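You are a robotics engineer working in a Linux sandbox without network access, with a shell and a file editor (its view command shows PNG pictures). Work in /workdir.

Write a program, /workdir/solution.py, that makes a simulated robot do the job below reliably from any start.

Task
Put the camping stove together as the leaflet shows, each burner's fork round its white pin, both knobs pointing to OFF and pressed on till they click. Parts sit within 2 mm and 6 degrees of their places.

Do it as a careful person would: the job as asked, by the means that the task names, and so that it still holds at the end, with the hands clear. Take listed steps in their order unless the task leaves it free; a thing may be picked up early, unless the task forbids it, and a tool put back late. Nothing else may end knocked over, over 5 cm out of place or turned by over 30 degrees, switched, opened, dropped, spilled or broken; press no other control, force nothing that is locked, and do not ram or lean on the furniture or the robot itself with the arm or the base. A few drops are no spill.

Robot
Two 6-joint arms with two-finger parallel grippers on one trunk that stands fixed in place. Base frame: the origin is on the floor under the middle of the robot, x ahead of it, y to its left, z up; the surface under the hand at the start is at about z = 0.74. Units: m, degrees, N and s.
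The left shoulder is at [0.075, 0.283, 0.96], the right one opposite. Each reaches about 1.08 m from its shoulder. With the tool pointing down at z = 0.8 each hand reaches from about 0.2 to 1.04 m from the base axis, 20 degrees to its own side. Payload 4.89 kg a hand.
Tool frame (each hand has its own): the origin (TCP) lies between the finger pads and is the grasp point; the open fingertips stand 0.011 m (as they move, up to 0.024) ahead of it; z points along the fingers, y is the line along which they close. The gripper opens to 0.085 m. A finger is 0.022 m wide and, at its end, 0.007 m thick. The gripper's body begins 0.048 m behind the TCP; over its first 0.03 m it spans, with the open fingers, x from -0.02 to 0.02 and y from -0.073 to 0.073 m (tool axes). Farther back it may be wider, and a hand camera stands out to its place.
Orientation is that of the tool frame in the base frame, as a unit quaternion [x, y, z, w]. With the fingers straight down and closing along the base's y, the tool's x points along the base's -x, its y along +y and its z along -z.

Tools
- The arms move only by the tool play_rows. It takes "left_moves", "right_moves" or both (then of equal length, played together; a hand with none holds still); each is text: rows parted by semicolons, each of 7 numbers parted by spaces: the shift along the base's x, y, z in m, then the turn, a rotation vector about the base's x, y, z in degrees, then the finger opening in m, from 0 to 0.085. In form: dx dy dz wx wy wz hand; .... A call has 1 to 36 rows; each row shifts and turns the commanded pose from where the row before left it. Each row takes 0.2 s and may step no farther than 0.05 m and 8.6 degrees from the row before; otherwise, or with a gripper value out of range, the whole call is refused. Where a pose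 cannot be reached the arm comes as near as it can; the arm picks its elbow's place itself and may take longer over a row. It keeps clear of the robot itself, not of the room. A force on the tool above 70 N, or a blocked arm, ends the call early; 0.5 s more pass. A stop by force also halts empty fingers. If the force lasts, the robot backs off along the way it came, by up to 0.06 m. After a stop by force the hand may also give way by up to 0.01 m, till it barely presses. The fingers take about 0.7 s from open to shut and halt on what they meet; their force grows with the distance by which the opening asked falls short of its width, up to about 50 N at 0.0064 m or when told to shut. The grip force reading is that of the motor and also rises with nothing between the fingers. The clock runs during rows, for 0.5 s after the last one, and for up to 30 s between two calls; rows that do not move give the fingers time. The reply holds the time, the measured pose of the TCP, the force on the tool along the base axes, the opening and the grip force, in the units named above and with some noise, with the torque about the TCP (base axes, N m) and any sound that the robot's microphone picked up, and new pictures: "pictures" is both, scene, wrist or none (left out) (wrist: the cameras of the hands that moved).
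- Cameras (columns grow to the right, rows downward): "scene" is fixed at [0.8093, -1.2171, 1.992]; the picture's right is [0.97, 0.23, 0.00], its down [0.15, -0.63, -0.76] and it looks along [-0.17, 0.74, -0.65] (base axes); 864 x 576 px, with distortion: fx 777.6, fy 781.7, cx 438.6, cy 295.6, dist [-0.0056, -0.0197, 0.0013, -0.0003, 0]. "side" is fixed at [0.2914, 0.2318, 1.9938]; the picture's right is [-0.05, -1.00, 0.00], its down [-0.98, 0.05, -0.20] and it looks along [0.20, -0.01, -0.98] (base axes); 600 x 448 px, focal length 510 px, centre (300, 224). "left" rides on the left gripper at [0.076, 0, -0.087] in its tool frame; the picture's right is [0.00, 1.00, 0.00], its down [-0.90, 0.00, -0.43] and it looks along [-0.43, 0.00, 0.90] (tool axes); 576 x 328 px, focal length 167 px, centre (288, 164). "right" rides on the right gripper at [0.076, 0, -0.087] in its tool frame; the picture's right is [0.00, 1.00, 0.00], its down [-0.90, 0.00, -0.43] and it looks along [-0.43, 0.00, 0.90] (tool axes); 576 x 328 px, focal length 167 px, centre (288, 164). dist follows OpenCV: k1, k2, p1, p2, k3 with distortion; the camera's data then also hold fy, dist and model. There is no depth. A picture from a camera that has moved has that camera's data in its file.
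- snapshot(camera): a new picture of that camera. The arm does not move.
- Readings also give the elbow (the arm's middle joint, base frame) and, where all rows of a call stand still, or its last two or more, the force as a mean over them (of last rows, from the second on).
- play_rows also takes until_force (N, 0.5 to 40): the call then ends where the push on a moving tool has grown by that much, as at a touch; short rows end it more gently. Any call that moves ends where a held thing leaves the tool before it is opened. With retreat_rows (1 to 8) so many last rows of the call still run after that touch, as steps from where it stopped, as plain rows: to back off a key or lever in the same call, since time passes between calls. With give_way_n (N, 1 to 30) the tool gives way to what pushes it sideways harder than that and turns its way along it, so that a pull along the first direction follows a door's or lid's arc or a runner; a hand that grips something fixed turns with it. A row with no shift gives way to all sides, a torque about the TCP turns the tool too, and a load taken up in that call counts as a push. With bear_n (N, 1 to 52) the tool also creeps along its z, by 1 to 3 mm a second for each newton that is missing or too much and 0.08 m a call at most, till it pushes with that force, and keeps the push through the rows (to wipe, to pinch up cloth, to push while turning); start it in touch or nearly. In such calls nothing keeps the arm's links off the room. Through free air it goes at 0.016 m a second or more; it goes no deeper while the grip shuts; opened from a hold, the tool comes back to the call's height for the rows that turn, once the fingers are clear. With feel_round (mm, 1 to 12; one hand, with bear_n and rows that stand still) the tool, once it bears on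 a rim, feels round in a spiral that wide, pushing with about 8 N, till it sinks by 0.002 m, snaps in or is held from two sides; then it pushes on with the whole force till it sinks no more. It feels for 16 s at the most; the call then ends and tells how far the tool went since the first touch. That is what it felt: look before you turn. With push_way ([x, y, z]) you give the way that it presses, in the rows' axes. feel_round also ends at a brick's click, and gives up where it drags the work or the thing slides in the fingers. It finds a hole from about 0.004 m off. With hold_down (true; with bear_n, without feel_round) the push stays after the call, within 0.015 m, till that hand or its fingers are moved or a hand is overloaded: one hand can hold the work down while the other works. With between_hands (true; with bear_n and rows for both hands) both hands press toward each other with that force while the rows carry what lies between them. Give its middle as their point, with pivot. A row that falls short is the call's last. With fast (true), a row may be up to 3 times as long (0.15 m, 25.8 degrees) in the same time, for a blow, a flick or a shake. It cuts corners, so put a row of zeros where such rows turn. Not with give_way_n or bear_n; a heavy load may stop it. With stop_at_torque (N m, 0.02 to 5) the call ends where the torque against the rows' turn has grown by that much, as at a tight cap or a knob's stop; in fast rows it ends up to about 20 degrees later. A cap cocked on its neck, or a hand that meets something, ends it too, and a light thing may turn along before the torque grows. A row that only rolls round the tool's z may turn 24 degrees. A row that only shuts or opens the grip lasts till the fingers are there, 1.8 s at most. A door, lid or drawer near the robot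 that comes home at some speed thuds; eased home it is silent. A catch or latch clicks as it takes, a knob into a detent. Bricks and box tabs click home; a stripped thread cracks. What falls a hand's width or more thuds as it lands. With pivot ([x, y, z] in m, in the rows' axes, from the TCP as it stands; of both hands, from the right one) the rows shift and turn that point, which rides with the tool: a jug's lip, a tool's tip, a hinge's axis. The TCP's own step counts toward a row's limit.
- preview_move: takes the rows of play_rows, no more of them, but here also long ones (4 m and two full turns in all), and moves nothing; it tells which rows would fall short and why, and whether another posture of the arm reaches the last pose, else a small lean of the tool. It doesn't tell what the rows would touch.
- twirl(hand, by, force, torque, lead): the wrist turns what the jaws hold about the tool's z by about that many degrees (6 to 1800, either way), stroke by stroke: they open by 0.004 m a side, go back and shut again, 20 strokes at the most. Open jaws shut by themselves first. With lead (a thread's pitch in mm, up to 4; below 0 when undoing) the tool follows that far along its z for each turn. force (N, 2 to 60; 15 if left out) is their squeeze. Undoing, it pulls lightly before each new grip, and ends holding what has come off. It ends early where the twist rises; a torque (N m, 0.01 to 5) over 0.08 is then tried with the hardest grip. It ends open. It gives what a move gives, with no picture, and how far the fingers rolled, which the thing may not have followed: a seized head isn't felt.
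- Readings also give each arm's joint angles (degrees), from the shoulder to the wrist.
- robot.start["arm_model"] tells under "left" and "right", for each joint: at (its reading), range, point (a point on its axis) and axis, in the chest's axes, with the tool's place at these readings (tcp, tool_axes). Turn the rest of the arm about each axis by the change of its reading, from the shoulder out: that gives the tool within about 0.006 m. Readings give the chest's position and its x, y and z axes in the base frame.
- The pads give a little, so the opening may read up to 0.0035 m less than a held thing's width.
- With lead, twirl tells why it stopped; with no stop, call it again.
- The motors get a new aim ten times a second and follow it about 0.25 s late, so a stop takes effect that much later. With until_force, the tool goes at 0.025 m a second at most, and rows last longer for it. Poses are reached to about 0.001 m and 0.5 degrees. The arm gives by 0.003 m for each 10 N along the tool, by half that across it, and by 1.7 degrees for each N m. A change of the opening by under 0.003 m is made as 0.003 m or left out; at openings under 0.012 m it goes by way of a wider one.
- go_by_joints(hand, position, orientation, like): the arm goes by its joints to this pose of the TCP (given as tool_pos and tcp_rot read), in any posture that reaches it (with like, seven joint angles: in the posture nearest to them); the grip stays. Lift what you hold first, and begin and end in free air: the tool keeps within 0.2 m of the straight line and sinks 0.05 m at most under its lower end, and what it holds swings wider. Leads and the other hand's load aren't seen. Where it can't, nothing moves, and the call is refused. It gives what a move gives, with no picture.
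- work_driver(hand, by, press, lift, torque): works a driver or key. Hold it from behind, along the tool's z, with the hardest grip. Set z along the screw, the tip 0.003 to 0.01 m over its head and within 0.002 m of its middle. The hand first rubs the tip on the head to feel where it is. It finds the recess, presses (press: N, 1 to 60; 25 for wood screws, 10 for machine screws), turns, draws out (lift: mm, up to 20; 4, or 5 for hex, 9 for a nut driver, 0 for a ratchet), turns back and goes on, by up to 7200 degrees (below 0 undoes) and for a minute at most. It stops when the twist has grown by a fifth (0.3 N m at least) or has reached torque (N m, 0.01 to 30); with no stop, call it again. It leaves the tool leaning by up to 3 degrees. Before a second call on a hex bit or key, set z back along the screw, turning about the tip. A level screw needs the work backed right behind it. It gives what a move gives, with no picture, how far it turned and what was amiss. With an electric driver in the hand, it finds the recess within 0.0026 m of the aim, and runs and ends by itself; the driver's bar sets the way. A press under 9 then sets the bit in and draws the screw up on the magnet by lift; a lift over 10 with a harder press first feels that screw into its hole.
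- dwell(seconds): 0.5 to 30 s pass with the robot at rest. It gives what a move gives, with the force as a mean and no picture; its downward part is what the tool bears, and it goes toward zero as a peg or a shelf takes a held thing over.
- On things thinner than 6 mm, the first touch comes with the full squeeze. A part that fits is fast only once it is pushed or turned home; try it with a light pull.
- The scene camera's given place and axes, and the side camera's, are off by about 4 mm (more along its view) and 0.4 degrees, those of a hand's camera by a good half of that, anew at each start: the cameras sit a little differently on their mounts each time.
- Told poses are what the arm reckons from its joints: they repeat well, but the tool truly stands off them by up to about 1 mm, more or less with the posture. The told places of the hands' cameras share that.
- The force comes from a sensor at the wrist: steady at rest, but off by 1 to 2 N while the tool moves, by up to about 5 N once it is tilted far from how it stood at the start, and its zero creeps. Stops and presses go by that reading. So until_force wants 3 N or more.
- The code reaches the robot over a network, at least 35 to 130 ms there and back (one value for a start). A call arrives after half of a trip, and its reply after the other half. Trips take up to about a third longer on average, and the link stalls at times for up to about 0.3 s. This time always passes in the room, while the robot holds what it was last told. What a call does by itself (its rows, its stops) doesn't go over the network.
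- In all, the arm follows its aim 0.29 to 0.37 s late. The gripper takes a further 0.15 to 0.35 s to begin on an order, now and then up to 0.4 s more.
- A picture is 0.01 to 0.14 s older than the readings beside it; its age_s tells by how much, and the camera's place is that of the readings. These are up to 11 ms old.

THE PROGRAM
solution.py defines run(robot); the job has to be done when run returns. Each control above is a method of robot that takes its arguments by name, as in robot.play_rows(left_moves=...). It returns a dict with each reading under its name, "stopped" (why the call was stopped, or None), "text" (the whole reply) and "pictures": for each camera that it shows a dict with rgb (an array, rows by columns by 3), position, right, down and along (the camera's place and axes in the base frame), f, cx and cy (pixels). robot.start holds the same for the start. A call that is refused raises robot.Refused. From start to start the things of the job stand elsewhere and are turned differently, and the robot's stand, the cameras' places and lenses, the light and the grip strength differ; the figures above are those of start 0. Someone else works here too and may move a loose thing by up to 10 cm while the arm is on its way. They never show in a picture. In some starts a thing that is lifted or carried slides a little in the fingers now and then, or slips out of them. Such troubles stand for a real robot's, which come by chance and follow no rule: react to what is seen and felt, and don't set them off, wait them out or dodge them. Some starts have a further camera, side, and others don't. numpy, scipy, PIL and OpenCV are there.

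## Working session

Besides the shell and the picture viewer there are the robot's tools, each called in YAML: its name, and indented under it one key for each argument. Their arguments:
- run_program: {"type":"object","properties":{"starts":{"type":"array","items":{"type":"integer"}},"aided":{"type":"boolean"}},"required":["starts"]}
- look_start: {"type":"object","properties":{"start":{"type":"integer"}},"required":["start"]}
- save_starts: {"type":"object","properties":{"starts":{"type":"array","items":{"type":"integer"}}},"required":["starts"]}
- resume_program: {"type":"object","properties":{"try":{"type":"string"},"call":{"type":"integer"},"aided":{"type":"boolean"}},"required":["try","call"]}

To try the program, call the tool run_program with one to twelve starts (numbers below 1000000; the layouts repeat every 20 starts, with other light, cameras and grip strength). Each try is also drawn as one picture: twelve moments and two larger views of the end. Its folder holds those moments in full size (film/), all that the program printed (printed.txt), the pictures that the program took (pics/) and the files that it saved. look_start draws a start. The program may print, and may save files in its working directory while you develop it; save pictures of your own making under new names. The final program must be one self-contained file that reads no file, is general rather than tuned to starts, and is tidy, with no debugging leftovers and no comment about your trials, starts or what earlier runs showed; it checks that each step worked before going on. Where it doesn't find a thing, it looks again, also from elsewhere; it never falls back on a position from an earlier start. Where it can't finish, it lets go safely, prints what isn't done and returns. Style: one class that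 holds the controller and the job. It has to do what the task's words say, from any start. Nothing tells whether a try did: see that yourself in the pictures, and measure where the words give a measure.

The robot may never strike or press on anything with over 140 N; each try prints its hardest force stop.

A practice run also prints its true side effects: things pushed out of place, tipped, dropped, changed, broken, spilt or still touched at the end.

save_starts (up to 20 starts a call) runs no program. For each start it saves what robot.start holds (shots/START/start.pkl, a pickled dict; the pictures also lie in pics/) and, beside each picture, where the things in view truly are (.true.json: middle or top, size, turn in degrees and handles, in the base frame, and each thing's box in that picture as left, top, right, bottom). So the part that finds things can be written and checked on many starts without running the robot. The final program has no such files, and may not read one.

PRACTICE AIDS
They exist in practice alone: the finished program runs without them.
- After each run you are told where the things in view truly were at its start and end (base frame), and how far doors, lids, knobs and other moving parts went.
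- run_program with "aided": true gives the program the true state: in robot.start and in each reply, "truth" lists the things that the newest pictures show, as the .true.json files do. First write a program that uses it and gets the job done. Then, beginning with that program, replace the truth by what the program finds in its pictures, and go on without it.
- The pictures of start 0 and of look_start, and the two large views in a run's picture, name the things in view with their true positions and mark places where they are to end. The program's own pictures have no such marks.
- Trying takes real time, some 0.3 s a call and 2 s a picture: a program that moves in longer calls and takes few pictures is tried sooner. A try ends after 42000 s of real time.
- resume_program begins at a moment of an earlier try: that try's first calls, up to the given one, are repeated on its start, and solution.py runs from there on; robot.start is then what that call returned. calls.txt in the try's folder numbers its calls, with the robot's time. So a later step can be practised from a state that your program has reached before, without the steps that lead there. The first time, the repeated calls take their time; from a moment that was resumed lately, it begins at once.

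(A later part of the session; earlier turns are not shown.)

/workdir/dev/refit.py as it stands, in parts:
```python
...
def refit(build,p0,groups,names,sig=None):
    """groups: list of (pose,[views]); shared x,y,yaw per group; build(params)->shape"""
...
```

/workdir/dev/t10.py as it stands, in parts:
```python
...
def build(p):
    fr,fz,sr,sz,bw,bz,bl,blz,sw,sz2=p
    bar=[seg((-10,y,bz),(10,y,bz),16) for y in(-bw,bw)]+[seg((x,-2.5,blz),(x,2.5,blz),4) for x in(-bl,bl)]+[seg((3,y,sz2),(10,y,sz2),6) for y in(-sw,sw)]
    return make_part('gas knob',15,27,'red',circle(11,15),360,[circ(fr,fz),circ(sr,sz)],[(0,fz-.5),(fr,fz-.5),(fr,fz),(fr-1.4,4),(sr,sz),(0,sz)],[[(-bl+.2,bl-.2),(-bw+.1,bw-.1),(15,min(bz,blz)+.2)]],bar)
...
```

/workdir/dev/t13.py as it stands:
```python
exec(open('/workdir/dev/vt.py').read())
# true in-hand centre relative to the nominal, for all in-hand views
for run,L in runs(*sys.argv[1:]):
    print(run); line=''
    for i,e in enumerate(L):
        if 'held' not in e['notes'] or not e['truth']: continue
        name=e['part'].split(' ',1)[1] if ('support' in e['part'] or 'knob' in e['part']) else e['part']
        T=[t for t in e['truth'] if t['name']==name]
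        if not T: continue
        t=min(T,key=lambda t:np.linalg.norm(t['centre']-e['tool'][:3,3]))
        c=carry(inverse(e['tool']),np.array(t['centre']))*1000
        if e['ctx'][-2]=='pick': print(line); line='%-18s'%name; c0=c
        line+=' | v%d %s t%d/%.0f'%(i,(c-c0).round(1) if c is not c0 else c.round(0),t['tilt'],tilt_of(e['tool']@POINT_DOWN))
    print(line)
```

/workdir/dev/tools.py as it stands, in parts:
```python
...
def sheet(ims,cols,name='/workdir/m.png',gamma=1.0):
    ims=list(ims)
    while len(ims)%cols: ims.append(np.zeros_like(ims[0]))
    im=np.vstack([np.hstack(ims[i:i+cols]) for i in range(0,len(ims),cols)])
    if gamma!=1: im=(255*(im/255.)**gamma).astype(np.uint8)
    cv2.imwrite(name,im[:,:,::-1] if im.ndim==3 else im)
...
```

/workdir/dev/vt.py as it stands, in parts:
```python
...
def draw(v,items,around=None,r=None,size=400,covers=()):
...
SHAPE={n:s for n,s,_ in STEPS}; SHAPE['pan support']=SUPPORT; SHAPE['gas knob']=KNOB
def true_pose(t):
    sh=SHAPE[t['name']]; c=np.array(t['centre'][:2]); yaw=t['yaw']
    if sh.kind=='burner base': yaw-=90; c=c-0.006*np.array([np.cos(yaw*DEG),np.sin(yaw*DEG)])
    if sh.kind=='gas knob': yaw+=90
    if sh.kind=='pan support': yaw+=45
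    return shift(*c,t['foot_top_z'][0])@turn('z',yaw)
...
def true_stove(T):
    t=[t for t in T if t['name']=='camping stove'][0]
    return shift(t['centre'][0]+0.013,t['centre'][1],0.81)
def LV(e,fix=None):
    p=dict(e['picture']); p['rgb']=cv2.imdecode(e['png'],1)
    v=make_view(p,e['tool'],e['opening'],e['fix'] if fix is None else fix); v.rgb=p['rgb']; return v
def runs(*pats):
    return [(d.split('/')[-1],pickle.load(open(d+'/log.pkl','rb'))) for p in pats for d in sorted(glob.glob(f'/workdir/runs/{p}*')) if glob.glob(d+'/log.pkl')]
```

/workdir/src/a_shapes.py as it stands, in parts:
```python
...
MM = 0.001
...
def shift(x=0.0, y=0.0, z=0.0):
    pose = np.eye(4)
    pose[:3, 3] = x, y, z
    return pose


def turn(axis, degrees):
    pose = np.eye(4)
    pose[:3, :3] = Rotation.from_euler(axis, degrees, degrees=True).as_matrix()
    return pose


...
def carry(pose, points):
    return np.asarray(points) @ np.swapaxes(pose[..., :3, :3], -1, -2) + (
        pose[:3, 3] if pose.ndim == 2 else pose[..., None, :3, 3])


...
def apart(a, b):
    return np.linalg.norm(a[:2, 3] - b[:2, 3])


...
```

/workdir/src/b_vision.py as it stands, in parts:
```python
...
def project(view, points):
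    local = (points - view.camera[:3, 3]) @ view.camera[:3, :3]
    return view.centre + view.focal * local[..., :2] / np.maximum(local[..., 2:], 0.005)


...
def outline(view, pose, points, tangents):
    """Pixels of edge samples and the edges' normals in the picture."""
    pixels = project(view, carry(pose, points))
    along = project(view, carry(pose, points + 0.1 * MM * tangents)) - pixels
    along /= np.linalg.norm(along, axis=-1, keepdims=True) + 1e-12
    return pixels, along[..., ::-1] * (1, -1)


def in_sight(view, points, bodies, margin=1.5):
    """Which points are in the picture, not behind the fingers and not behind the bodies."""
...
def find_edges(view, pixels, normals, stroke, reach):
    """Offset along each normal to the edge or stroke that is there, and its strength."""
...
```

```bash
cd /workdir; sed -i "s/e\['ctx'\]\[-2\]=='pick'/'pick' in e['ctx']/" dev/t13.py; python3 dev/t13.py 007 | sed 's/  */ /g' | cut -c1-200
```

```text
007_start1

large drip ring | v31 [ -0. -50. 42.] t0/21 | v32 [-0.4 -0.2 -0.2] t0/21
small drip ring | v36 [ -0. -44. 38.] t0/21 | v37 [ 0.2 -0.1 -0.2] t0/21
large burner base | v41 [ 6. 3. 19.] t0/20 | v42 [0.3 0.5 0.5] t0/21
small burner base | v46 [ 6. 1. 18.] t0/0 | v47 [ 0.9 -0.3 0.1] t0/0
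large flame ring | v51 [ 1. 0. 16.] t0/0 | v52 [-0.4 -0.3 0.3] t0/0
small flame ring | v56 [ 1. 0. 19.] t0/0 | v57 [ 0.1 0.3 -0.3] t0/0
large burner top | v61 [-2. -0. 16.] t0/0 | v62 [ 0.1 -0.4 -0.6] t8/8
small burner top | v66 [-1. 0. 18.] t0/0 | v67 [-0.3 -0.5 -0.1] t12/11
pan support | v71 [47. -1. 35.] t0/0
pan support | v76 [47. 0. 36.] t0/0 | v77 [-1.6 -1.6 2. ] t2/1 | v78 [-1.9 -1.4 1.7] t1/1 | v79 [-1.8 -1.3 1.6] t1/1 | v80 [-1.9 -1. 1.2] t0/2 | v81 [-1.6 -1.7 1.5] t0/2
pan support | v85 [48. 1. 36.] t0/0 | v86 [-1.6 -1.5 1.4] t1/0 | v87 [-2. -1.6 1.5] t2/0 | v88 [-2. -2. 1.3] t2/0 | v89 [-1.7 -2. 1.4] t2/0 | v90 [-1.8 -2.1 1.3] t1/0
pan support | v94 [48. -0. 37.] t0/0 | v95 [-1.7 -1.4 2.6] t3/0 | v96 [-3.5 -1.4 6.8] t5/2 | v97 [-3.9 -0.6 6.6] t3/4 | v98 [-4.1 -1. 6.5] t1/6 | v99 [-3.7 -1.6 6.8] t1/6
pan support | v103 [47. -1. 37.] t0/0 | v104 [-0.8 -0.6 0.6] t1/0 | v105 [-1.4 -0.4 1. ] t1/0 | v106 [-1.2 0. 0.8] t1/1 | v107 [-1.1 -1.3 0.9] t1/1 | v108 [-1. -0.5 0.6] t1/1
pan support | v112 [48. 1. 36.] t0/0 | v113 [-0.9 -1.8 1.9] t2/0 | v114 [-1.4 -1.4 1.2] t1/1 | v115 [-1.6 -1.9 2. ] t0/1 | v116 [-1.9 -1.4 1.6] t0/1 | v117 [-1.4 -1.6 1.6] t0/1
007_start11

large drip ring | v19 [ 0. -49. 42.] t0/21 | v20 [-0.1 -0.1 -0. ] t1/21
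small drip ring | v27 [ -0. -44. 40.] t0/21 | v28 [0. 0.4 0.1] t1/20
large burner base | v32 [ 5. 0. 15.] t1/0 | v33 [-0.1 -0.4 -0. ] t1/0
small burner base | v38 [ 6. -1. 19.] t0/0
small burner base | v49 [ 6. -2. 18.] t0/0 | v50 [ 0.5 -0. 0.4] t1/0
large flame ring | v54 [-1. -0. 15.] t0/0 | v55 [-0.2 -0.2 0.9] t0/0
small flame ring | v59 [-1. 0. 18.] t0/0 | v60 [ 0.3 0.1 -0.2] t0/0
large burner top | v64 [-2. 0. 15.] t0/0 | v65 [-1.2 0.7 0.2] t7/7
small burner top | v69 [-2. -0. 18.] t0/0 | v70 [-0.4 0.4 -0. ] t12/12
pan support | v74 [46. -1. 36.] t0/0 | v75 [-1.3 0.3 4.5] t4/0
pan support | v79 [47. -1. 36.] t0/0 | v80 [-0.8 0.5 1.2] t0/1
gas knob | v84 [-0. 0. 28.] t0/0 | v85 [-0.4 0.2 -0.3] t2/2 | v86 [-0.2 -0. -0.2] t6/6
gas knob | v90 [-1. -0. 30.] t0/10 | v91 [ 0.4 -0.2 -0.2] t0/10 | v92 [ 0.5 0.4 -0.2] t0/10 | v93 [-0.1 0. -0. ] t6/4 | v94 [ 0.1 -0.3 -0.3] t5/5
007_start12

large drip ring | v19 [ 1. -51. 41.] t0/21 | v20 [-0.2 0.5 -0.4] t1/21
small drip ring | v24 [ 0. -44. 39.] t0/21 | v25 [-0.2 -0.6 -0.1] t1/21
large burner base | v31 [ 6. -4. 14.] t0/0 | v32 [-0.5 -0. -0.8] t0/0
small burner base | v37 [ 7. 2. 18.] t0/0 | v38 [-0.2 -0.4 -0.7] t0/0
large flame ring | v42 [-1. -0. 16.] t0/1 | v43 [0.3 0.4 0.1] t0/1
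small flame ring | v49 [-0. -0. 20.] t0/10 | v50 [ 0.5 -0.3 -0.7] t0/10
large burner top | v54 [-1. 0. 15.] t0/0 | v55 [ 0.6 -0.8 0.3] t4/4
small burner top | v59 [-1. -0. 17.] t0/0 | v60 [0.3 0.4 0.5] t0/0
pan support | v67 [45. 0. 36.] t0/0 | v68 [ 0.8 -0.3 -0.6] t0/1
pan support | v72 [48. -1. 36.] t0/0 | v73 [-1.4 0.2 -0.3] t0/0
gas knob | v78 [ 1. 0. 27.] t0/0 | v79 [-0.6 -0.8 0.1] t0/0 | v80 [-0.8 -0.7 -0.7] t4/4
gas knob | v84 [-2. 0. 31.] t0/20 | v85 [-0.7 -0.8 -0.6] t0/20
007_start15

large drip ring | v19 [ -1. -50. 42.] t0/21 | v20 [ 0.1 -0.9 1.7] t1/21 | v21 [ 0.5 -0.7 1.4] t1/21 | v22 [ 0.7 -0.9 1. ] t2/21
small drip ring | v35 [ -1. -44. 39.] t1/21 | v36 [ 0.8 0.4 -0.6] t1/21
large burner base | v42 [ 6. 4. 17.] t0/10 | v43 [-0.1 -0.5 0.3] t0/10 | v44 [-0.2 0.1 -0.9] t8/10 | v45 [ 0.6 0.3 -2. ] t7/4
small burner base | v49 [ 5. 0. 17.] t1/0 | v50 [-0.2 0.1 -0.2] t1/0
large flame ring | v54 [ 1. 0. 14.] t0/0 | v55 [ 0. -0.5 0.1] t0/0
small flame ring | v59 [ 0. -0. 22.] t0/20 | v60 [ 0.1 0.6 -0.8] t1/21
large burner top | v64 [ 0. -1. 16.] t0/10 | v65 [ 0.5 1.1 -0.2] t4/13
small burner top | v69 [-0. 0. 18.] t0/0 | v70 [ 0.1 -0.3 -0.3] t12/12
pan support | v74 [48. -0. 35.] t0/0 | v75 [-0.2 -0.4 0.5] t0/0
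pan support | v79 [47. -1. 35.] t0/0 | v80 [-0.8 0.7 0.1] t1/1
gas knob | v84 [-0. -0. 28.] t0/0 | v85 [ 0.4 1. -0.2] t5/5
gas knob | v89 [ 0. 0. 28.] t0/0 | v90 [ 1.1 0. -0.7] t0/0
```

```bash
cd /workdir
cat > dev/t14.py <<'E'
exec(open('/workdir/dev/vt.py').read())
R=dict(runs('007','006'))
ims=[]
for run,idx in (('007_start1',(60,61,62,65,66,67)),('007_start11',(63,64,65,68,69,70))):
    L=R[run]
    for i in idx:
        e=L[i]; v=LV(e); t=[t for t in e['truth'] if t['name']==e['part']][0]; P=true_pose(t)
        ims.append(draw(v,[(SHAPE[e['part']],P)] if t['tilt']<2 else [],carry(P,[0,0,0.007]),0.042,size=420))
sheet(ims,4,gamma=0.6)
E
python3 dev/t14.py
```

```text
(no output)
```

View /workdir/m.png

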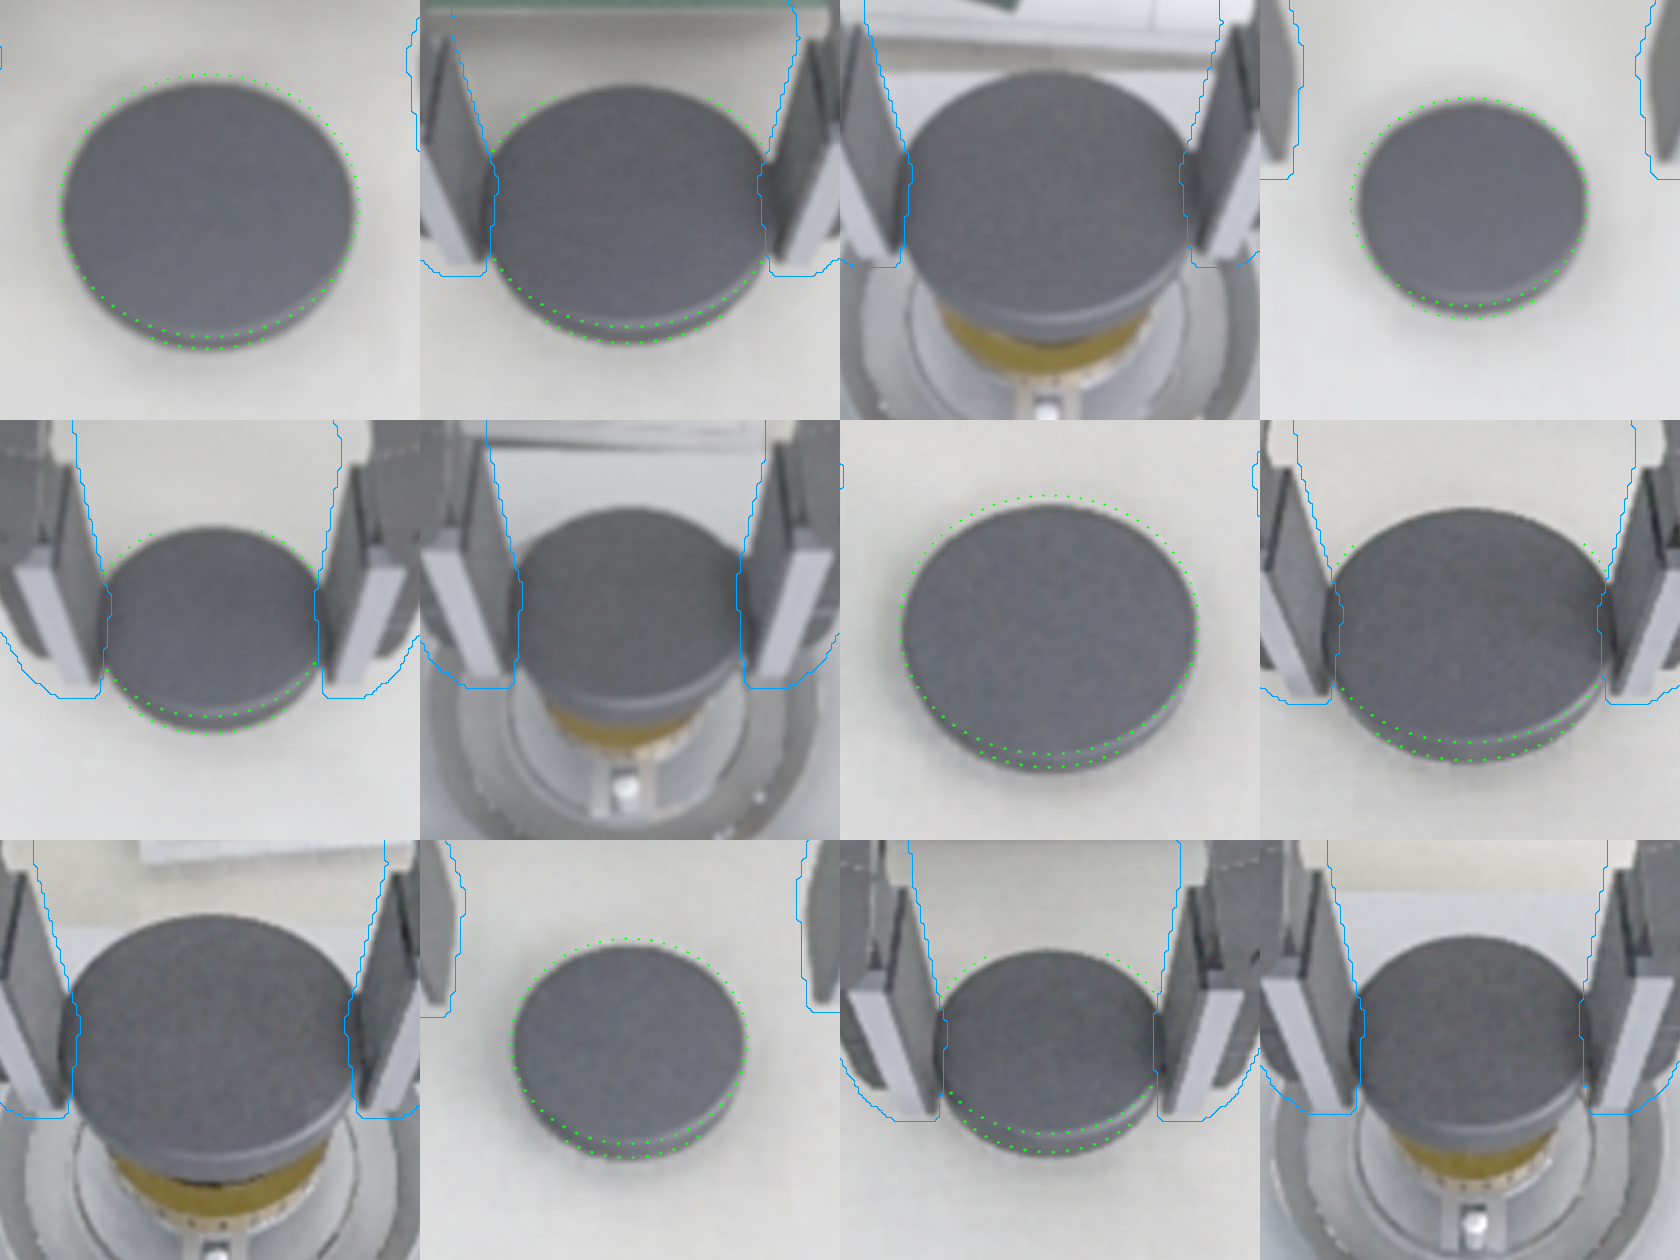

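```bash
cd /workdir; cat > dev/t14.py <<'E'
exec(open('/workdir/dev/vt.py').read())
R=dict(runs('007','006'))
kind=sys.argv[1]; ims=[]
for run,L in R.items():
    for i,e in enumerate(L):
        if not e['part'] or kind not in e['part'] or not e['truth']: continue
        if not ('upright' in e['notes'] or ('held' in e['notes'] and 'pick' in e['ctx'])): continue
        name=e['part'] if e['part'] in SHAPE and 'knob' not in e['part'] and 'support' not in e['part'] else e['part'].split(' ',1)[1]
        v=LV(e); t=min([t for t in e['truth'] if t['name']==name],key=lambda t:np.linalg.norm(t['centre']-e['tool'][:3,3])); P=true_pose(t); sh=SHAPE[name]
        if apart(P,e['tool'])>0.08: continue
        ims.append(draw(v,[(sh,P)] if len(sys.argv)>2 else [],carry(P,[0,0,sh.height/2]),sh.radius*1.25+0.006,size=330))
sheet(ims[-20:],5,gamma=0.9)
E
python3 dev/t14.py knob
```

```text
(no output)
```

View /workdir/m.png

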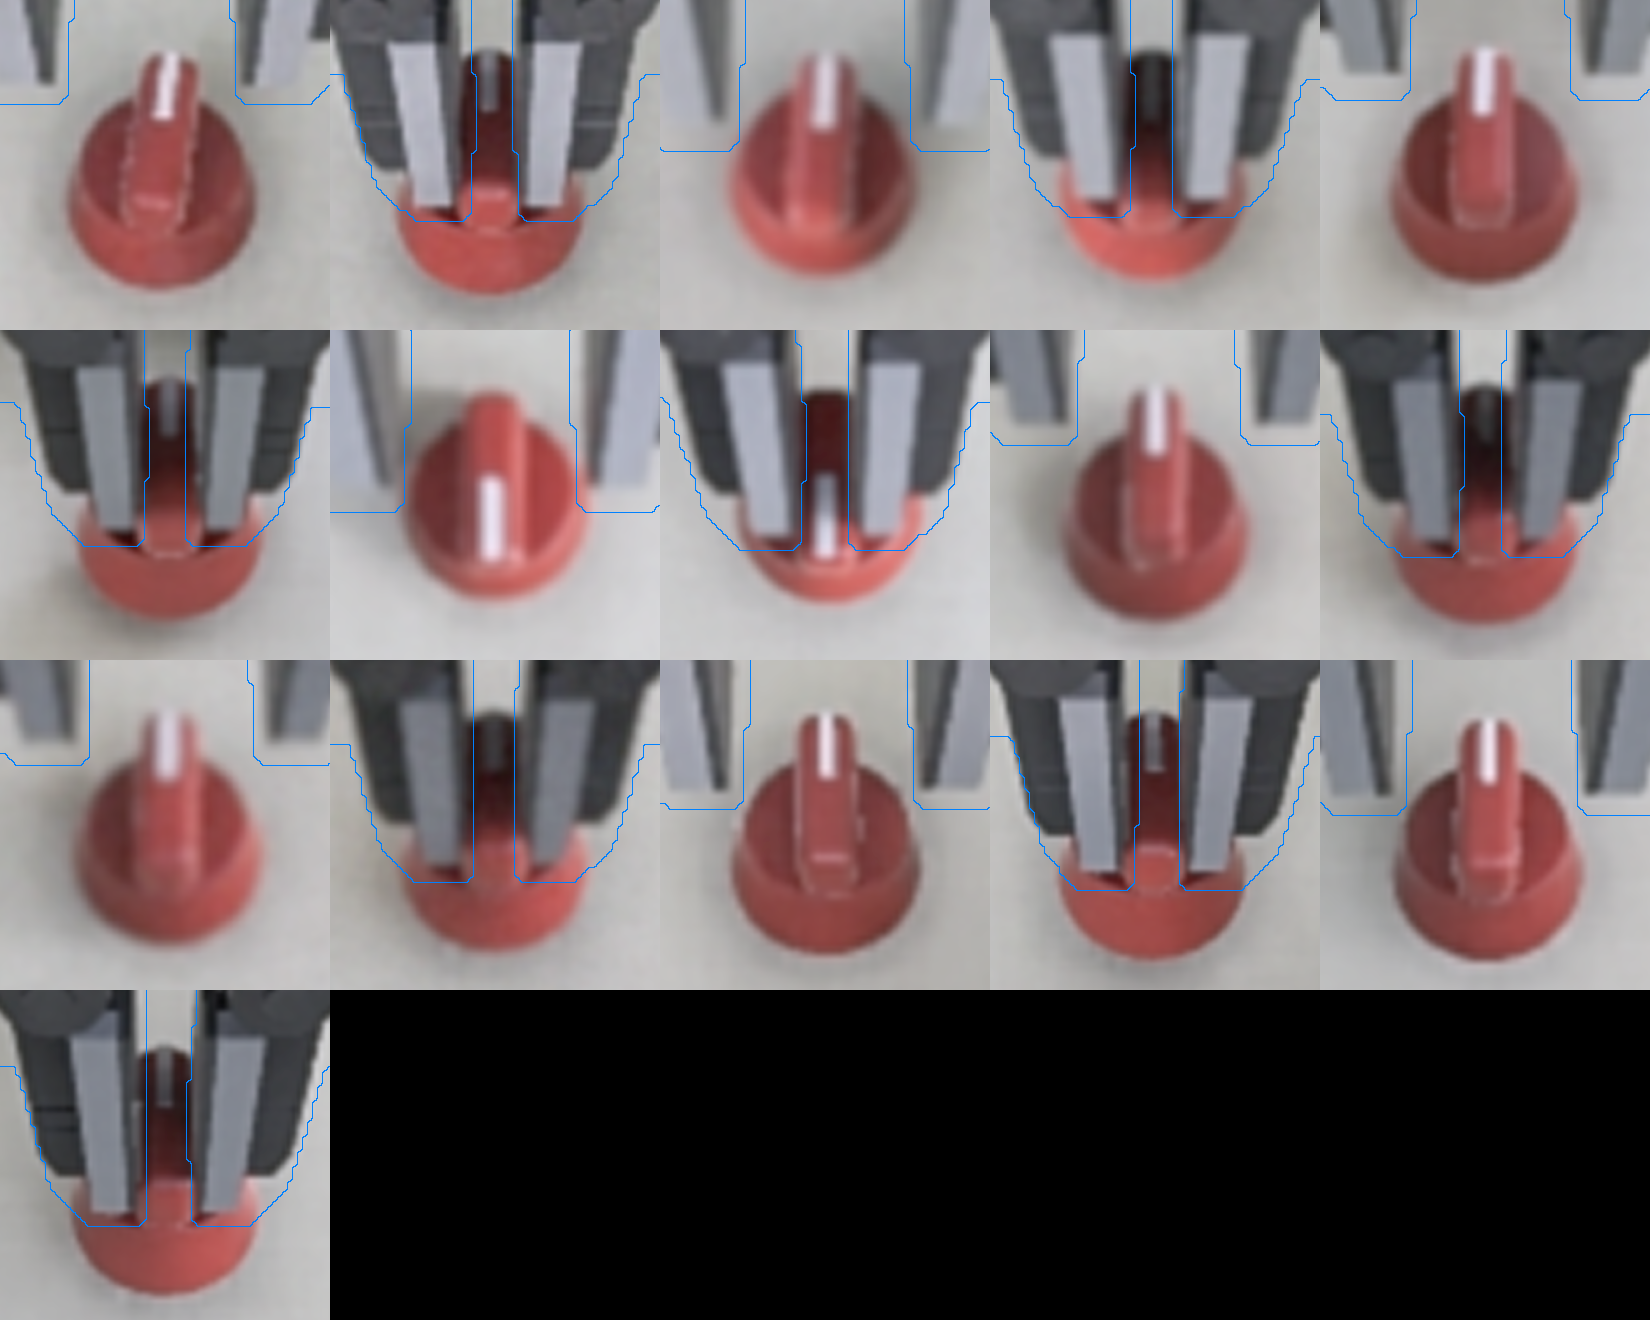

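```bash
cd /workdir; cat > dev/inst.py <<'E'
exec(open('/workdir/dev/refit.py').read())
def instances(name,pats,far=0.21,seated=False):
    """groups of (true pose,[views]) per run and hand"""
    out=[]
    for run,L in runs(*pats):
        G={}
        for i,e in enumerate(L):
            if not e['truth'] or i<6: continue
            cam=np.array(e['picture']['position']); hand=round(float(e['fix'][0,3]),6)
            for t in e['truth']:
                if t['name']!=name or t['tilt']>1: continue
                P=true_pose(t); z=t['foot_top_z'][0]
                if np.linalg.norm(cam-P[:3,3])>far or z>0.7415: continue
                P[2,3]=0.74
                v=LV(e)
                if in_sight(v,carry(P,SHAPE[name].points),[],3).mean()<0.7: continue
                G.setdefault((tuple(t['centre']),hand),(P,[]))[1].append(v)
        out+=list(G.values())
    return out
def refit_fixed(build,p0,groups,names,pos_sd=0.7):
    """as refit, with each group's pose held near the truth (x,y,z,yaw)"""
    n=len(p0); x=np.r_[p0,np.zeros(4*len(groups))]
    def poses(x): return [shift(*x[n+4*i:n+4*i+3]*MM)@g[0]@turn('z',x[n+4*i+3]) for i,g in enumerate(groups)]
    for reach in (3.5,2.5,1.5,1.5):
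        sh=build(x[:n]); obs=[]
        for i,(P,(g,views)) in enumerate(zip(poses(x),groups)):
            for v in views:
                s=in_sight(v,carry(P,sh.points),[(sh,P)],3)
                if hasattr(sh,'rim'): s&=~sh.rim|on_outline(v,sh,P)
                if s.sum()<10: continue
                px,nr=outline(v,P,sh.points[s],sh.tangents[s]); o,st=find_edges(v,px,nr,sh.stroke[s],reach)
                obs.append((i,v,s,px+o[:,None]*nr,nr,np.sqrt(st)))
        def res(x):
            sh=build(x[:n]); Ps=poses(x)
            return np.concatenate([w*((project(v,carry(Ps[i],sh.points[s]))-e)*nr).sum(1) for i,v,s,e,nr,w in obs]+[(x[:n]-p0)*0.3,(x[n:]*3/pos_sd)])
        o=least_squares(res,x,loss='cauchy',f_scale=0.4 if reach<3 else 1.5,max_nfev=25); x=o.x
    sd=np.sqrt(np.diag(np.linalg.inv(o.jac.T@o.jac)))*0.5
    print('; '.join('%s %.2f -> %.2f (%.2f)'%q for q in zip(names,p0,x,sd)))
    d=x[n:].reshape(-1,4); print('groups',len(d),'views',len(obs),'mean',d.mean(0),'sd',d.std(0),'res',np.median(abs(o.fun)))
    return x[:n],poses(x)
E
cat > dev/t15.py <<'E'
exec(open('/workdir/dev/inst.py').read())
import collections
for name in sys.argv[1:]:
    G=instances(name,('006','007')); sh=SHAPE[name]
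    R=np.hypot(*sh.points[:,:2].T)/MM; Z=sh.points[:,2]/MM
    tab=collections.defaultdict(list)
    for P,views in G:
        for v in views:
            s=in_sight(v,carry(P,sh.points),[(sh,P)],3)&~sh.key
            if s.sum()<5: continue
            W=carry(P,sh.points[s]); px,nr=outline(v,P,sh.points[s],sh.tangents[s]); o,st=find_edges(v,px,nr,sh.stroke[s],2.5)
            rad=W-carry(P,sh.points[s]*(0,0,1)); rad/=np.linalg.norm(rad,axis=1,keepdims=True)
            scale=((project(v,W+MM*rad)-px)*nr).sum(1)
            c=v.camera[:3,3]-P[:3,3]; ang=np.degrees(np.arctan2(np.hypot(*c[:2]),c[2])); f=rad[:,:2]@c[:2]/np.hypot(*c[:2])
            for r,z,oo,ss,ff in zip(R[s],Z[s],o/scale,st,f):
                tab[(round(r,1),round(z,1),'near' if ff>0.6 else 'far' if ff<-0.6 else 'side','<22' if ang<22 else '<38' if ang<38 else '>38')].append((oo,ss))
    print(name,len(G),sum(len(v) for _,v in G))
    for rz in sorted({k[:2] for k in tab}):
        print('  r%.1f z%.1f'%rz,' | '.join(sec+' '+' '.join('%+.1f(%.1f)'%(np.median(a[:,0]),a[:,1].mean()) if len(a:=np.array(tab.get(rz+(sec,an),[])))>15 else '    -    ' for an in('<22','<38','>38')) for sec in('near','side','far')))
E
python3 dev/t15.py "large burner top" "small burner top" "large flame ring" "small flame ring" "large burner base" "small burner base" "large drip ring" "small drip ring" "gas knob" "pan support"
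```

```text
large burner top 6 15
  r28.8 z6.0 near     -     +0.1(1.0) +1.2(0.8) | side     -         -         -     | far     -         -         -    
  r28.8 z12.8 near -0.2(1.0) +0.8(0.9) -0.5(0.8) | side -0.3(1.0) -0.3(1.0) -0.4(1.0) | far -0.0(1.0) -1.0(1.0)     -    
small burner top 7 25
  r22.8 z6.0 near     -     +0.4(1.0) +0.8(0.9) | side     -         -     +0.4(0.9) | far     -         -         -    
  r22.8 z12.8 near +0.4(1.0) +1.1(0.9) +0.0(0.7) | side -0.2(1.0) -0.3(1.0) -0.2(0.9) | far -0.7(1.0) -0.7(0.9) -0.7(0.9)
large flame ring 5 15
  r20.1 z0.8 near     -         -         -     | side     -     -0.4(0.8)     -     | far     -     -0.8(0.9) -1.5(0.9)
  r20.1 z12.2 near -0.6(0.9) +0.7(0.9) +1.5(0.9) | side +0.8(1.0) +0.5(0.9) +0.8(0.9) | far +1.0(1.0) +0.6(0.9) +0.2(0.9)
  r27.0 z0.0 near     -     +0.4(0.9) +1.0(1.0) | side     -     -0.3(0.9)     -     | far     -         -         -    
  r27.0 z13.0 near -0.6(0.9) +0.6(0.7) +1.7(0.5) | side -0.2(0.9) -0.2(0.9) -0.4(0.9) | far +0.1(1.0) -1.1(1.0) -2.1(1.0)
small flame ring 7 15
  r14.1 z0.8 near     -         -         -     | side     -     -0.3(0.9)     -     | far +0.2(0.9) -0.6(0.9) -0.6(0.9)
  r14.1 z12.2 near -0.1(1.0) +0.3(1.0) -0.1(1.0) | side -0.4(0.9) +0.4(0.9) +0.5(1.0) | far -0.0(0.9) +0.3(0.9) +0.6(1.0)
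  r21.0 z0.0 near -0.3(0.9) +0.1(0.9) +0.3(0.9) | side     -         -         -     | far     -         -         -    
  r21.0 z13.0 near -0.0(0.9) +0.6(0.9) +0.7(1.0) | side -0.2(0.9) -0.2(1.0) -0.0(1.0) | far +0.1(0.9) -0.6(1.0) -0.5(1.0)
large burner base 5 6
  r7.0 z23.0 near     -         -         -     | side -0.4(1.0) -0.3(1.0)     -     | far     -         -         -    
  r19.3 z22.0 near -0.3(0.9) +0.9(1.0)     -     | side -0.5(0.9) -0.2(0.9)     -     | far -0.7(0.8) -1.0(0.7)     -    
  r19.5 z17.2 near -1.5(0.9) -0.6(1.0)     -     | side     -     -0.4(1.0)     -     | far     -         -         -    
  r28.0 z12.0 near     -     +0.3(0.9)     -     | side     -         -         -     | far     -         -         -    
  r28.0 z17.0 near -0.2(0.8) +0.7(0.9)     -     | side +0.3(0.7) -0.1(0.7)     -     | far -0.4(0.6) -0.9(0.9)     -    
small burner base 6 8
  r7.0 z23.0 near     -     -0.3(1.0)     -     | side     -     -0.3(1.0)     -     | far     -     -0.2(0.9)     -    
  r13.3 z22.0 near     -     -0.1(1.0) +1.1(1.0) | side     -     -0.1(0.9) -0.0(0.8) | far     -     +0.1(0.8)     -    
  r13.5 z17.2 near     -     -0.5(0.9) +0.1(0.8) | side     -     -0.7(1.0)     -     | far     -         -         -    
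  r22.0 z12.0 near     -     -0.1(0.8) +1.3(0.9) | side     -         -         -     | far     -         -         -    
  r22.0 z17.0 near     -     +0.2(0.7) +0.9(0.7) | side     -     -0.1(0.8) +0.7(0.5) | far     -     -0.0(0.9)     -    
large drip ring 7 11
  r40.9 z0.6 near     -     +0.4(0.8) +0.2(0.9) | side     -     -0.5(0.8) -0.3(0.9) | far     -     -1.5(1.0) -1.5(1.0)
  r50.8 z1.6 near     -     +0.9(0.6) +1.1(0.7) | side     -     +0.2(0.8) +0.4(0.8) | far     -     +0.6(0.9) +0.4(0.8)
  r57.2 z15.0 near     -     +0.2(0.7) +0.8(0.8) | side     -     -0.3(0.9) +0.5(1.0) | far     -     -1.4(1.0) -1.1(1.0)
small drip ring 7 15
  r34.9 z0.6 near -0.1(0.9) +0.5(0.4) +0.1(0.7) | side -0.3(0.8) +0.0(0.7) -0.8(0.7) | far -0.8(0.8) -1.8(1.0) -1.9(1.0)
  r44.8 z1.6 near -0.1(0.9) +1.2(0.8) +1.0(0.8) | side -0.1(0.8) +1.0(1.0) +1.0(0.8) | far -0.1(0.8) +0.6(0.8) +0.1(0.8)
  r51.2 z15.0 near -0.0(0.9) +1.3(1.0) +1.3(0.9) | side -0.2(0.9) -0.3(1.0) -0.4(0.9) | far -0.6(1.0) -0.2(1.0) -1.5(0.9)
gas knob 9 11
  r12.8 z14.3 near -0.4(0.8) -0.2(0.7)     -     | side -0.3(0.9) -0.1(0.9)     -     | far +0.2(1.0) -0.5(1.0)     -    
  r15.9 z0.0 near -0.4(0.9) +0.2(1.0)     -     | side +0.1(0.9) -0.1(1.0)     -     | far     -         -         -    
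pan support 12 19
  r67.4 z10.0 near -0.3(1.0)     -         -     | side +0.1(1.0) -0.1(1.0)     -     | far +0.7(1.0) -0.6(0.9)     -    
  r67.4 z15.0 near -1.3(0.9) +0.4(1.0)     -     | side -1.6(0.9) -0.6(0.7)     -     | far -1.8(1.0) -0.9(0.6)     -    
  r72.3 z10.0 near     -         -         -     | side     -         -         -     | far     -         -         -    
  r72.3 z15.0 near -0.3(1.0) +0.4(1.0)     -     | side +0.0(1.0) -0.3(1.0)     -     | far +0.4(1.0) -0.9(1.0)     -    
```

```bash
cd /workdir; python3 - <<'E'
s=open('dev/inst.py').read()
s=s.replace("        G={}\n","        G={}; off=offsets(L)\n").replace("P[2,3]=0.74\n","P[2,3]=0.74; P[:3,3]+=off[hand]\n")
s=s.replace("def instances(","""def offsets(L):
    S=true_stove([t for e in L[:16] for t in e['truth'] or [] if t['name']=='camping stove']); off={}
    for e in L:
        if 'survey' in e['ctx'] or ('calibrate' not in e['ctx'] and not np.allclose(e['fix'],np.eye(4))):
            off.setdefault(round(float(e['fix'][0,3]),6),(e['stove'][:3,3]-S[:3,3]))
    return off
def instances(""").replace("if not e['truth'] or i<6: continue","if not e['truth'] or i<6 or 'calibrate' in e['ctx']: continue").replace("far=0.21","far=0.24")
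open('dev/inst.py','w').write(s)
E
python3 dev/t15.py "large burner top" "small burner top" "large flame ring" "small flame ring" "large burner base" "small burner base" "large drip ring" "small drip ring" "gas knob" "pan support"
```

```text
large burner top 7 27
  r28.8 z6.0 near     -     -0.1(0.9) +0.0(0.9) | side     -         -     +0.0(1.0) | far     -         -         -    
  r28.8 z12.8 near +0.2(1.0) +1.1(0.9) -0.4(0.7) | side -0.3(1.0) -0.1(1.0) -0.2(1.0) | far -0.1(1.0) -0.4(1.0)     -    
small burner top 7 37
  r22.8 z6.0 near     -     -0.3(1.0) +0.1(0.9) | side     -         -     +0.1(0.9) | far     -         -         -    
  r22.8 z12.8 near +0.0(1.0) +1.0(0.9) +0.1(0.7) | side -0.2(1.0) -0.1(1.0) -0.0(0.9) | far -0.1(1.0) -0.1(1.0) -0.3(1.0)
large flame ring 5 20
  r20.1 z0.8 near     -         -         -     | side     -     +0.1(0.8)     -     | far     -     +0.1(0.9)     -    
  r20.1 z12.2 near +0.1(0.9) +0.1(0.9)     -     | side +0.3(0.9) +0.3(0.9) +0.6(0.9) | far +0.5(1.0) -0.4(0.9)     -    
  r27.0 z0.0 near +0.0(1.0) -0.3(0.9) -0.2(1.0) | side     -     -0.3(0.9)     -     | far     -         -         -    
  r27.0 z13.0 near +0.1(0.9) +0.4(0.8) +0.3(0.7) | side -0.0(0.9) -0.1(0.9) -0.2(0.9) | far -0.2(1.0) +0.1(1.0) -0.2(1.0)
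small flame ring 8 22
  r14.1 z0.8 near     -         -         -     | side     -     +0.4(0.8)     -     | far +0.4(0.8) +0.5(0.8) -0.1(0.9)
  r14.1 z12.2 near -0.1(1.0) -0.3(1.0) -0.3(1.0) | side -0.3(0.9) +0.3(0.9) +0.6(1.0) | far +0.2(0.9) -0.0(0.9) +1.3(1.0)
  r21.0 z0.0 near -0.7(0.9) -0.6(1.0) +0.2(0.9) | side     -     -0.5(0.9)     -     | far     -         -         -    
  r21.0 z13.0 near +0.2(0.9) +0.3(0.8) +0.3(1.0) | side -0.0(0.9) +0.1(0.9) +0.2(1.0) | far +0.3(0.9) +0.3(0.9) +0.1(1.0)
large burner base 6 15
  r7.0 z23.0 near -0.3(1.0) -0.5(1.0)     -     | side -0.4(1.0) -0.3(1.0)     -     | far -0.1(1.0) -0.2(1.0)     -    
  r19.3 z22.0 near -0.2(0.9) -0.0(1.0)     -     | side -0.3(0.9) -0.4(0.9)     -     | far -0.7(0.8) -0.5(0.8)     -    
  r19.5 z17.2 near -1.2(0.9) -1.6(0.9)     -     | side -0.9(0.9) -1.2(1.0)     -     | far     -         -         -    
  r28.0 z12.0 near -0.6(0.8) -0.4(0.9) -0.7(0.4) | side     -     -0.8(0.9)     -     | far     -         -         -    
  r28.0 z17.0 near -0.0(0.8) +1.1(0.9) -1.2(0.7) | side +0.2(0.7) +0.1(0.7) -0.5(1.0) | far +0.2(0.7) +0.2(0.8)     -    
small burner base 6 18
  r7.0 z23.0 near -0.5(1.0) -0.4(1.0)     -     | side -0.3(1.0) -0.3(1.0)     -     | far -0.1(1.0) -0.3(0.9)     -    
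  r13.3 z22.0 near -0.5(0.9) +0.2(1.0) +0.2(1.0) | side -0.6(0.9) -0.3(0.9) -0.1(1.0) | far -0.4(0.9) -0.4(0.8)     -    
  r13.5 z17.2 near -1.0(0.9) -1.6(1.0) +0.0(0.6) | side -0.8(0.9) -0.9(1.0)     -     | far     -         -         -    
  r22.0 z12.0 near -0.6(0.8) -0.3(0.7) -0.0(0.9) | side     -     -0.4(0.7)     -     | far     -         -         -    
  r22.0 z17.0 near -0.2(0.7) +0.3(0.7) -0.4(0.8) | side +0.0(0.7) -0.1(0.7) -0.0(0.6) | far +0.3(0.7) -0.2(0.9)     -    
large drip ring 7 14
  r40.9 z0.6 near     -     -0.6(0.8) -0.5(0.9) | side     -     -0.2(0.8) -0.2(0.8) | far     -     +0.0(0.9) -0.1(1.0)
  r50.8 z1.6 near     -     +0.6(0.7) +1.0(0.8) | side     -     +0.6(0.8) +0.4(0.8) | far     -     +0.7(0.8) +0.2(0.8)
  r57.2 z15.0 near     -     -0.0(0.8) +0.3(0.8) | side     -     +0.1(0.9) +0.5(0.9) | far     -     +0.5(1.0) +0.5(1.0)
small drip ring 7 16
  r34.9 z0.6 near -0.0(0.9) -0.6(0.6) -0.5(0.7) | side +0.0(0.8) -0.0(0.8) -0.7(0.7) | far +0.1(0.8) -0.1(1.0) -0.7(1.0)
  r44.8 z1.6 near -0.1(0.9) +1.3(0.9) +1.1(0.8) | side +0.2(0.8) +0.5(0.9) +0.8(0.8) | far +0.2(0.8) +0.6(0.8) +0.6(0.8)
  r51.2 z15.0 near +0.3(0.9) +0.6(0.9) +0.9(0.9) | side +0.0(0.9) +0.2(1.0) -0.8(0.9) | far -0.3(1.0) +0.5(1.0) +0.0(0.9)
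gas knob 10 35
  r12.8 z14.3 near -0.2(0.8) -0.7(0.7) -1.2(0.6) | side +0.3(0.9) -0.0(0.9) +0.1(0.9) | far +0.2(1.0) +0.0(1.0)     -    
  r15.9 z0.0 near -0.1(1.0) -0.2(1.0) -0.3(1.0) | side -0.0(1.0) -0.0(1.0) +0.0(1.0) | far -0.3(1.0)     -         -    
pan support 12 21
  r67.4 z10.0 near +0.1(1.0)     -         -     | side +0.2(1.0) +0.4(1.0)     -     | far +0.3(1.0) +1.0(0.9)     -    
  r67.4 z15.0 near -1.0(0.9) -0.4(1.0)     -     | side -1.6(0.9) -0.6(0.8)     -     | far -2.2(1.0) -1.5(0.7)     -    
  r72.3 z10.0 near     -         -         -     | side     -         -         -     | far     -         -         -    
  r72.3 z15.0 near +0.1(1.0) -0.3(1.0)     -     | side +0.1(1.0) +0.3(1.0)     -     | far +0.1(1.0) +0.7(1.0)     -    
```

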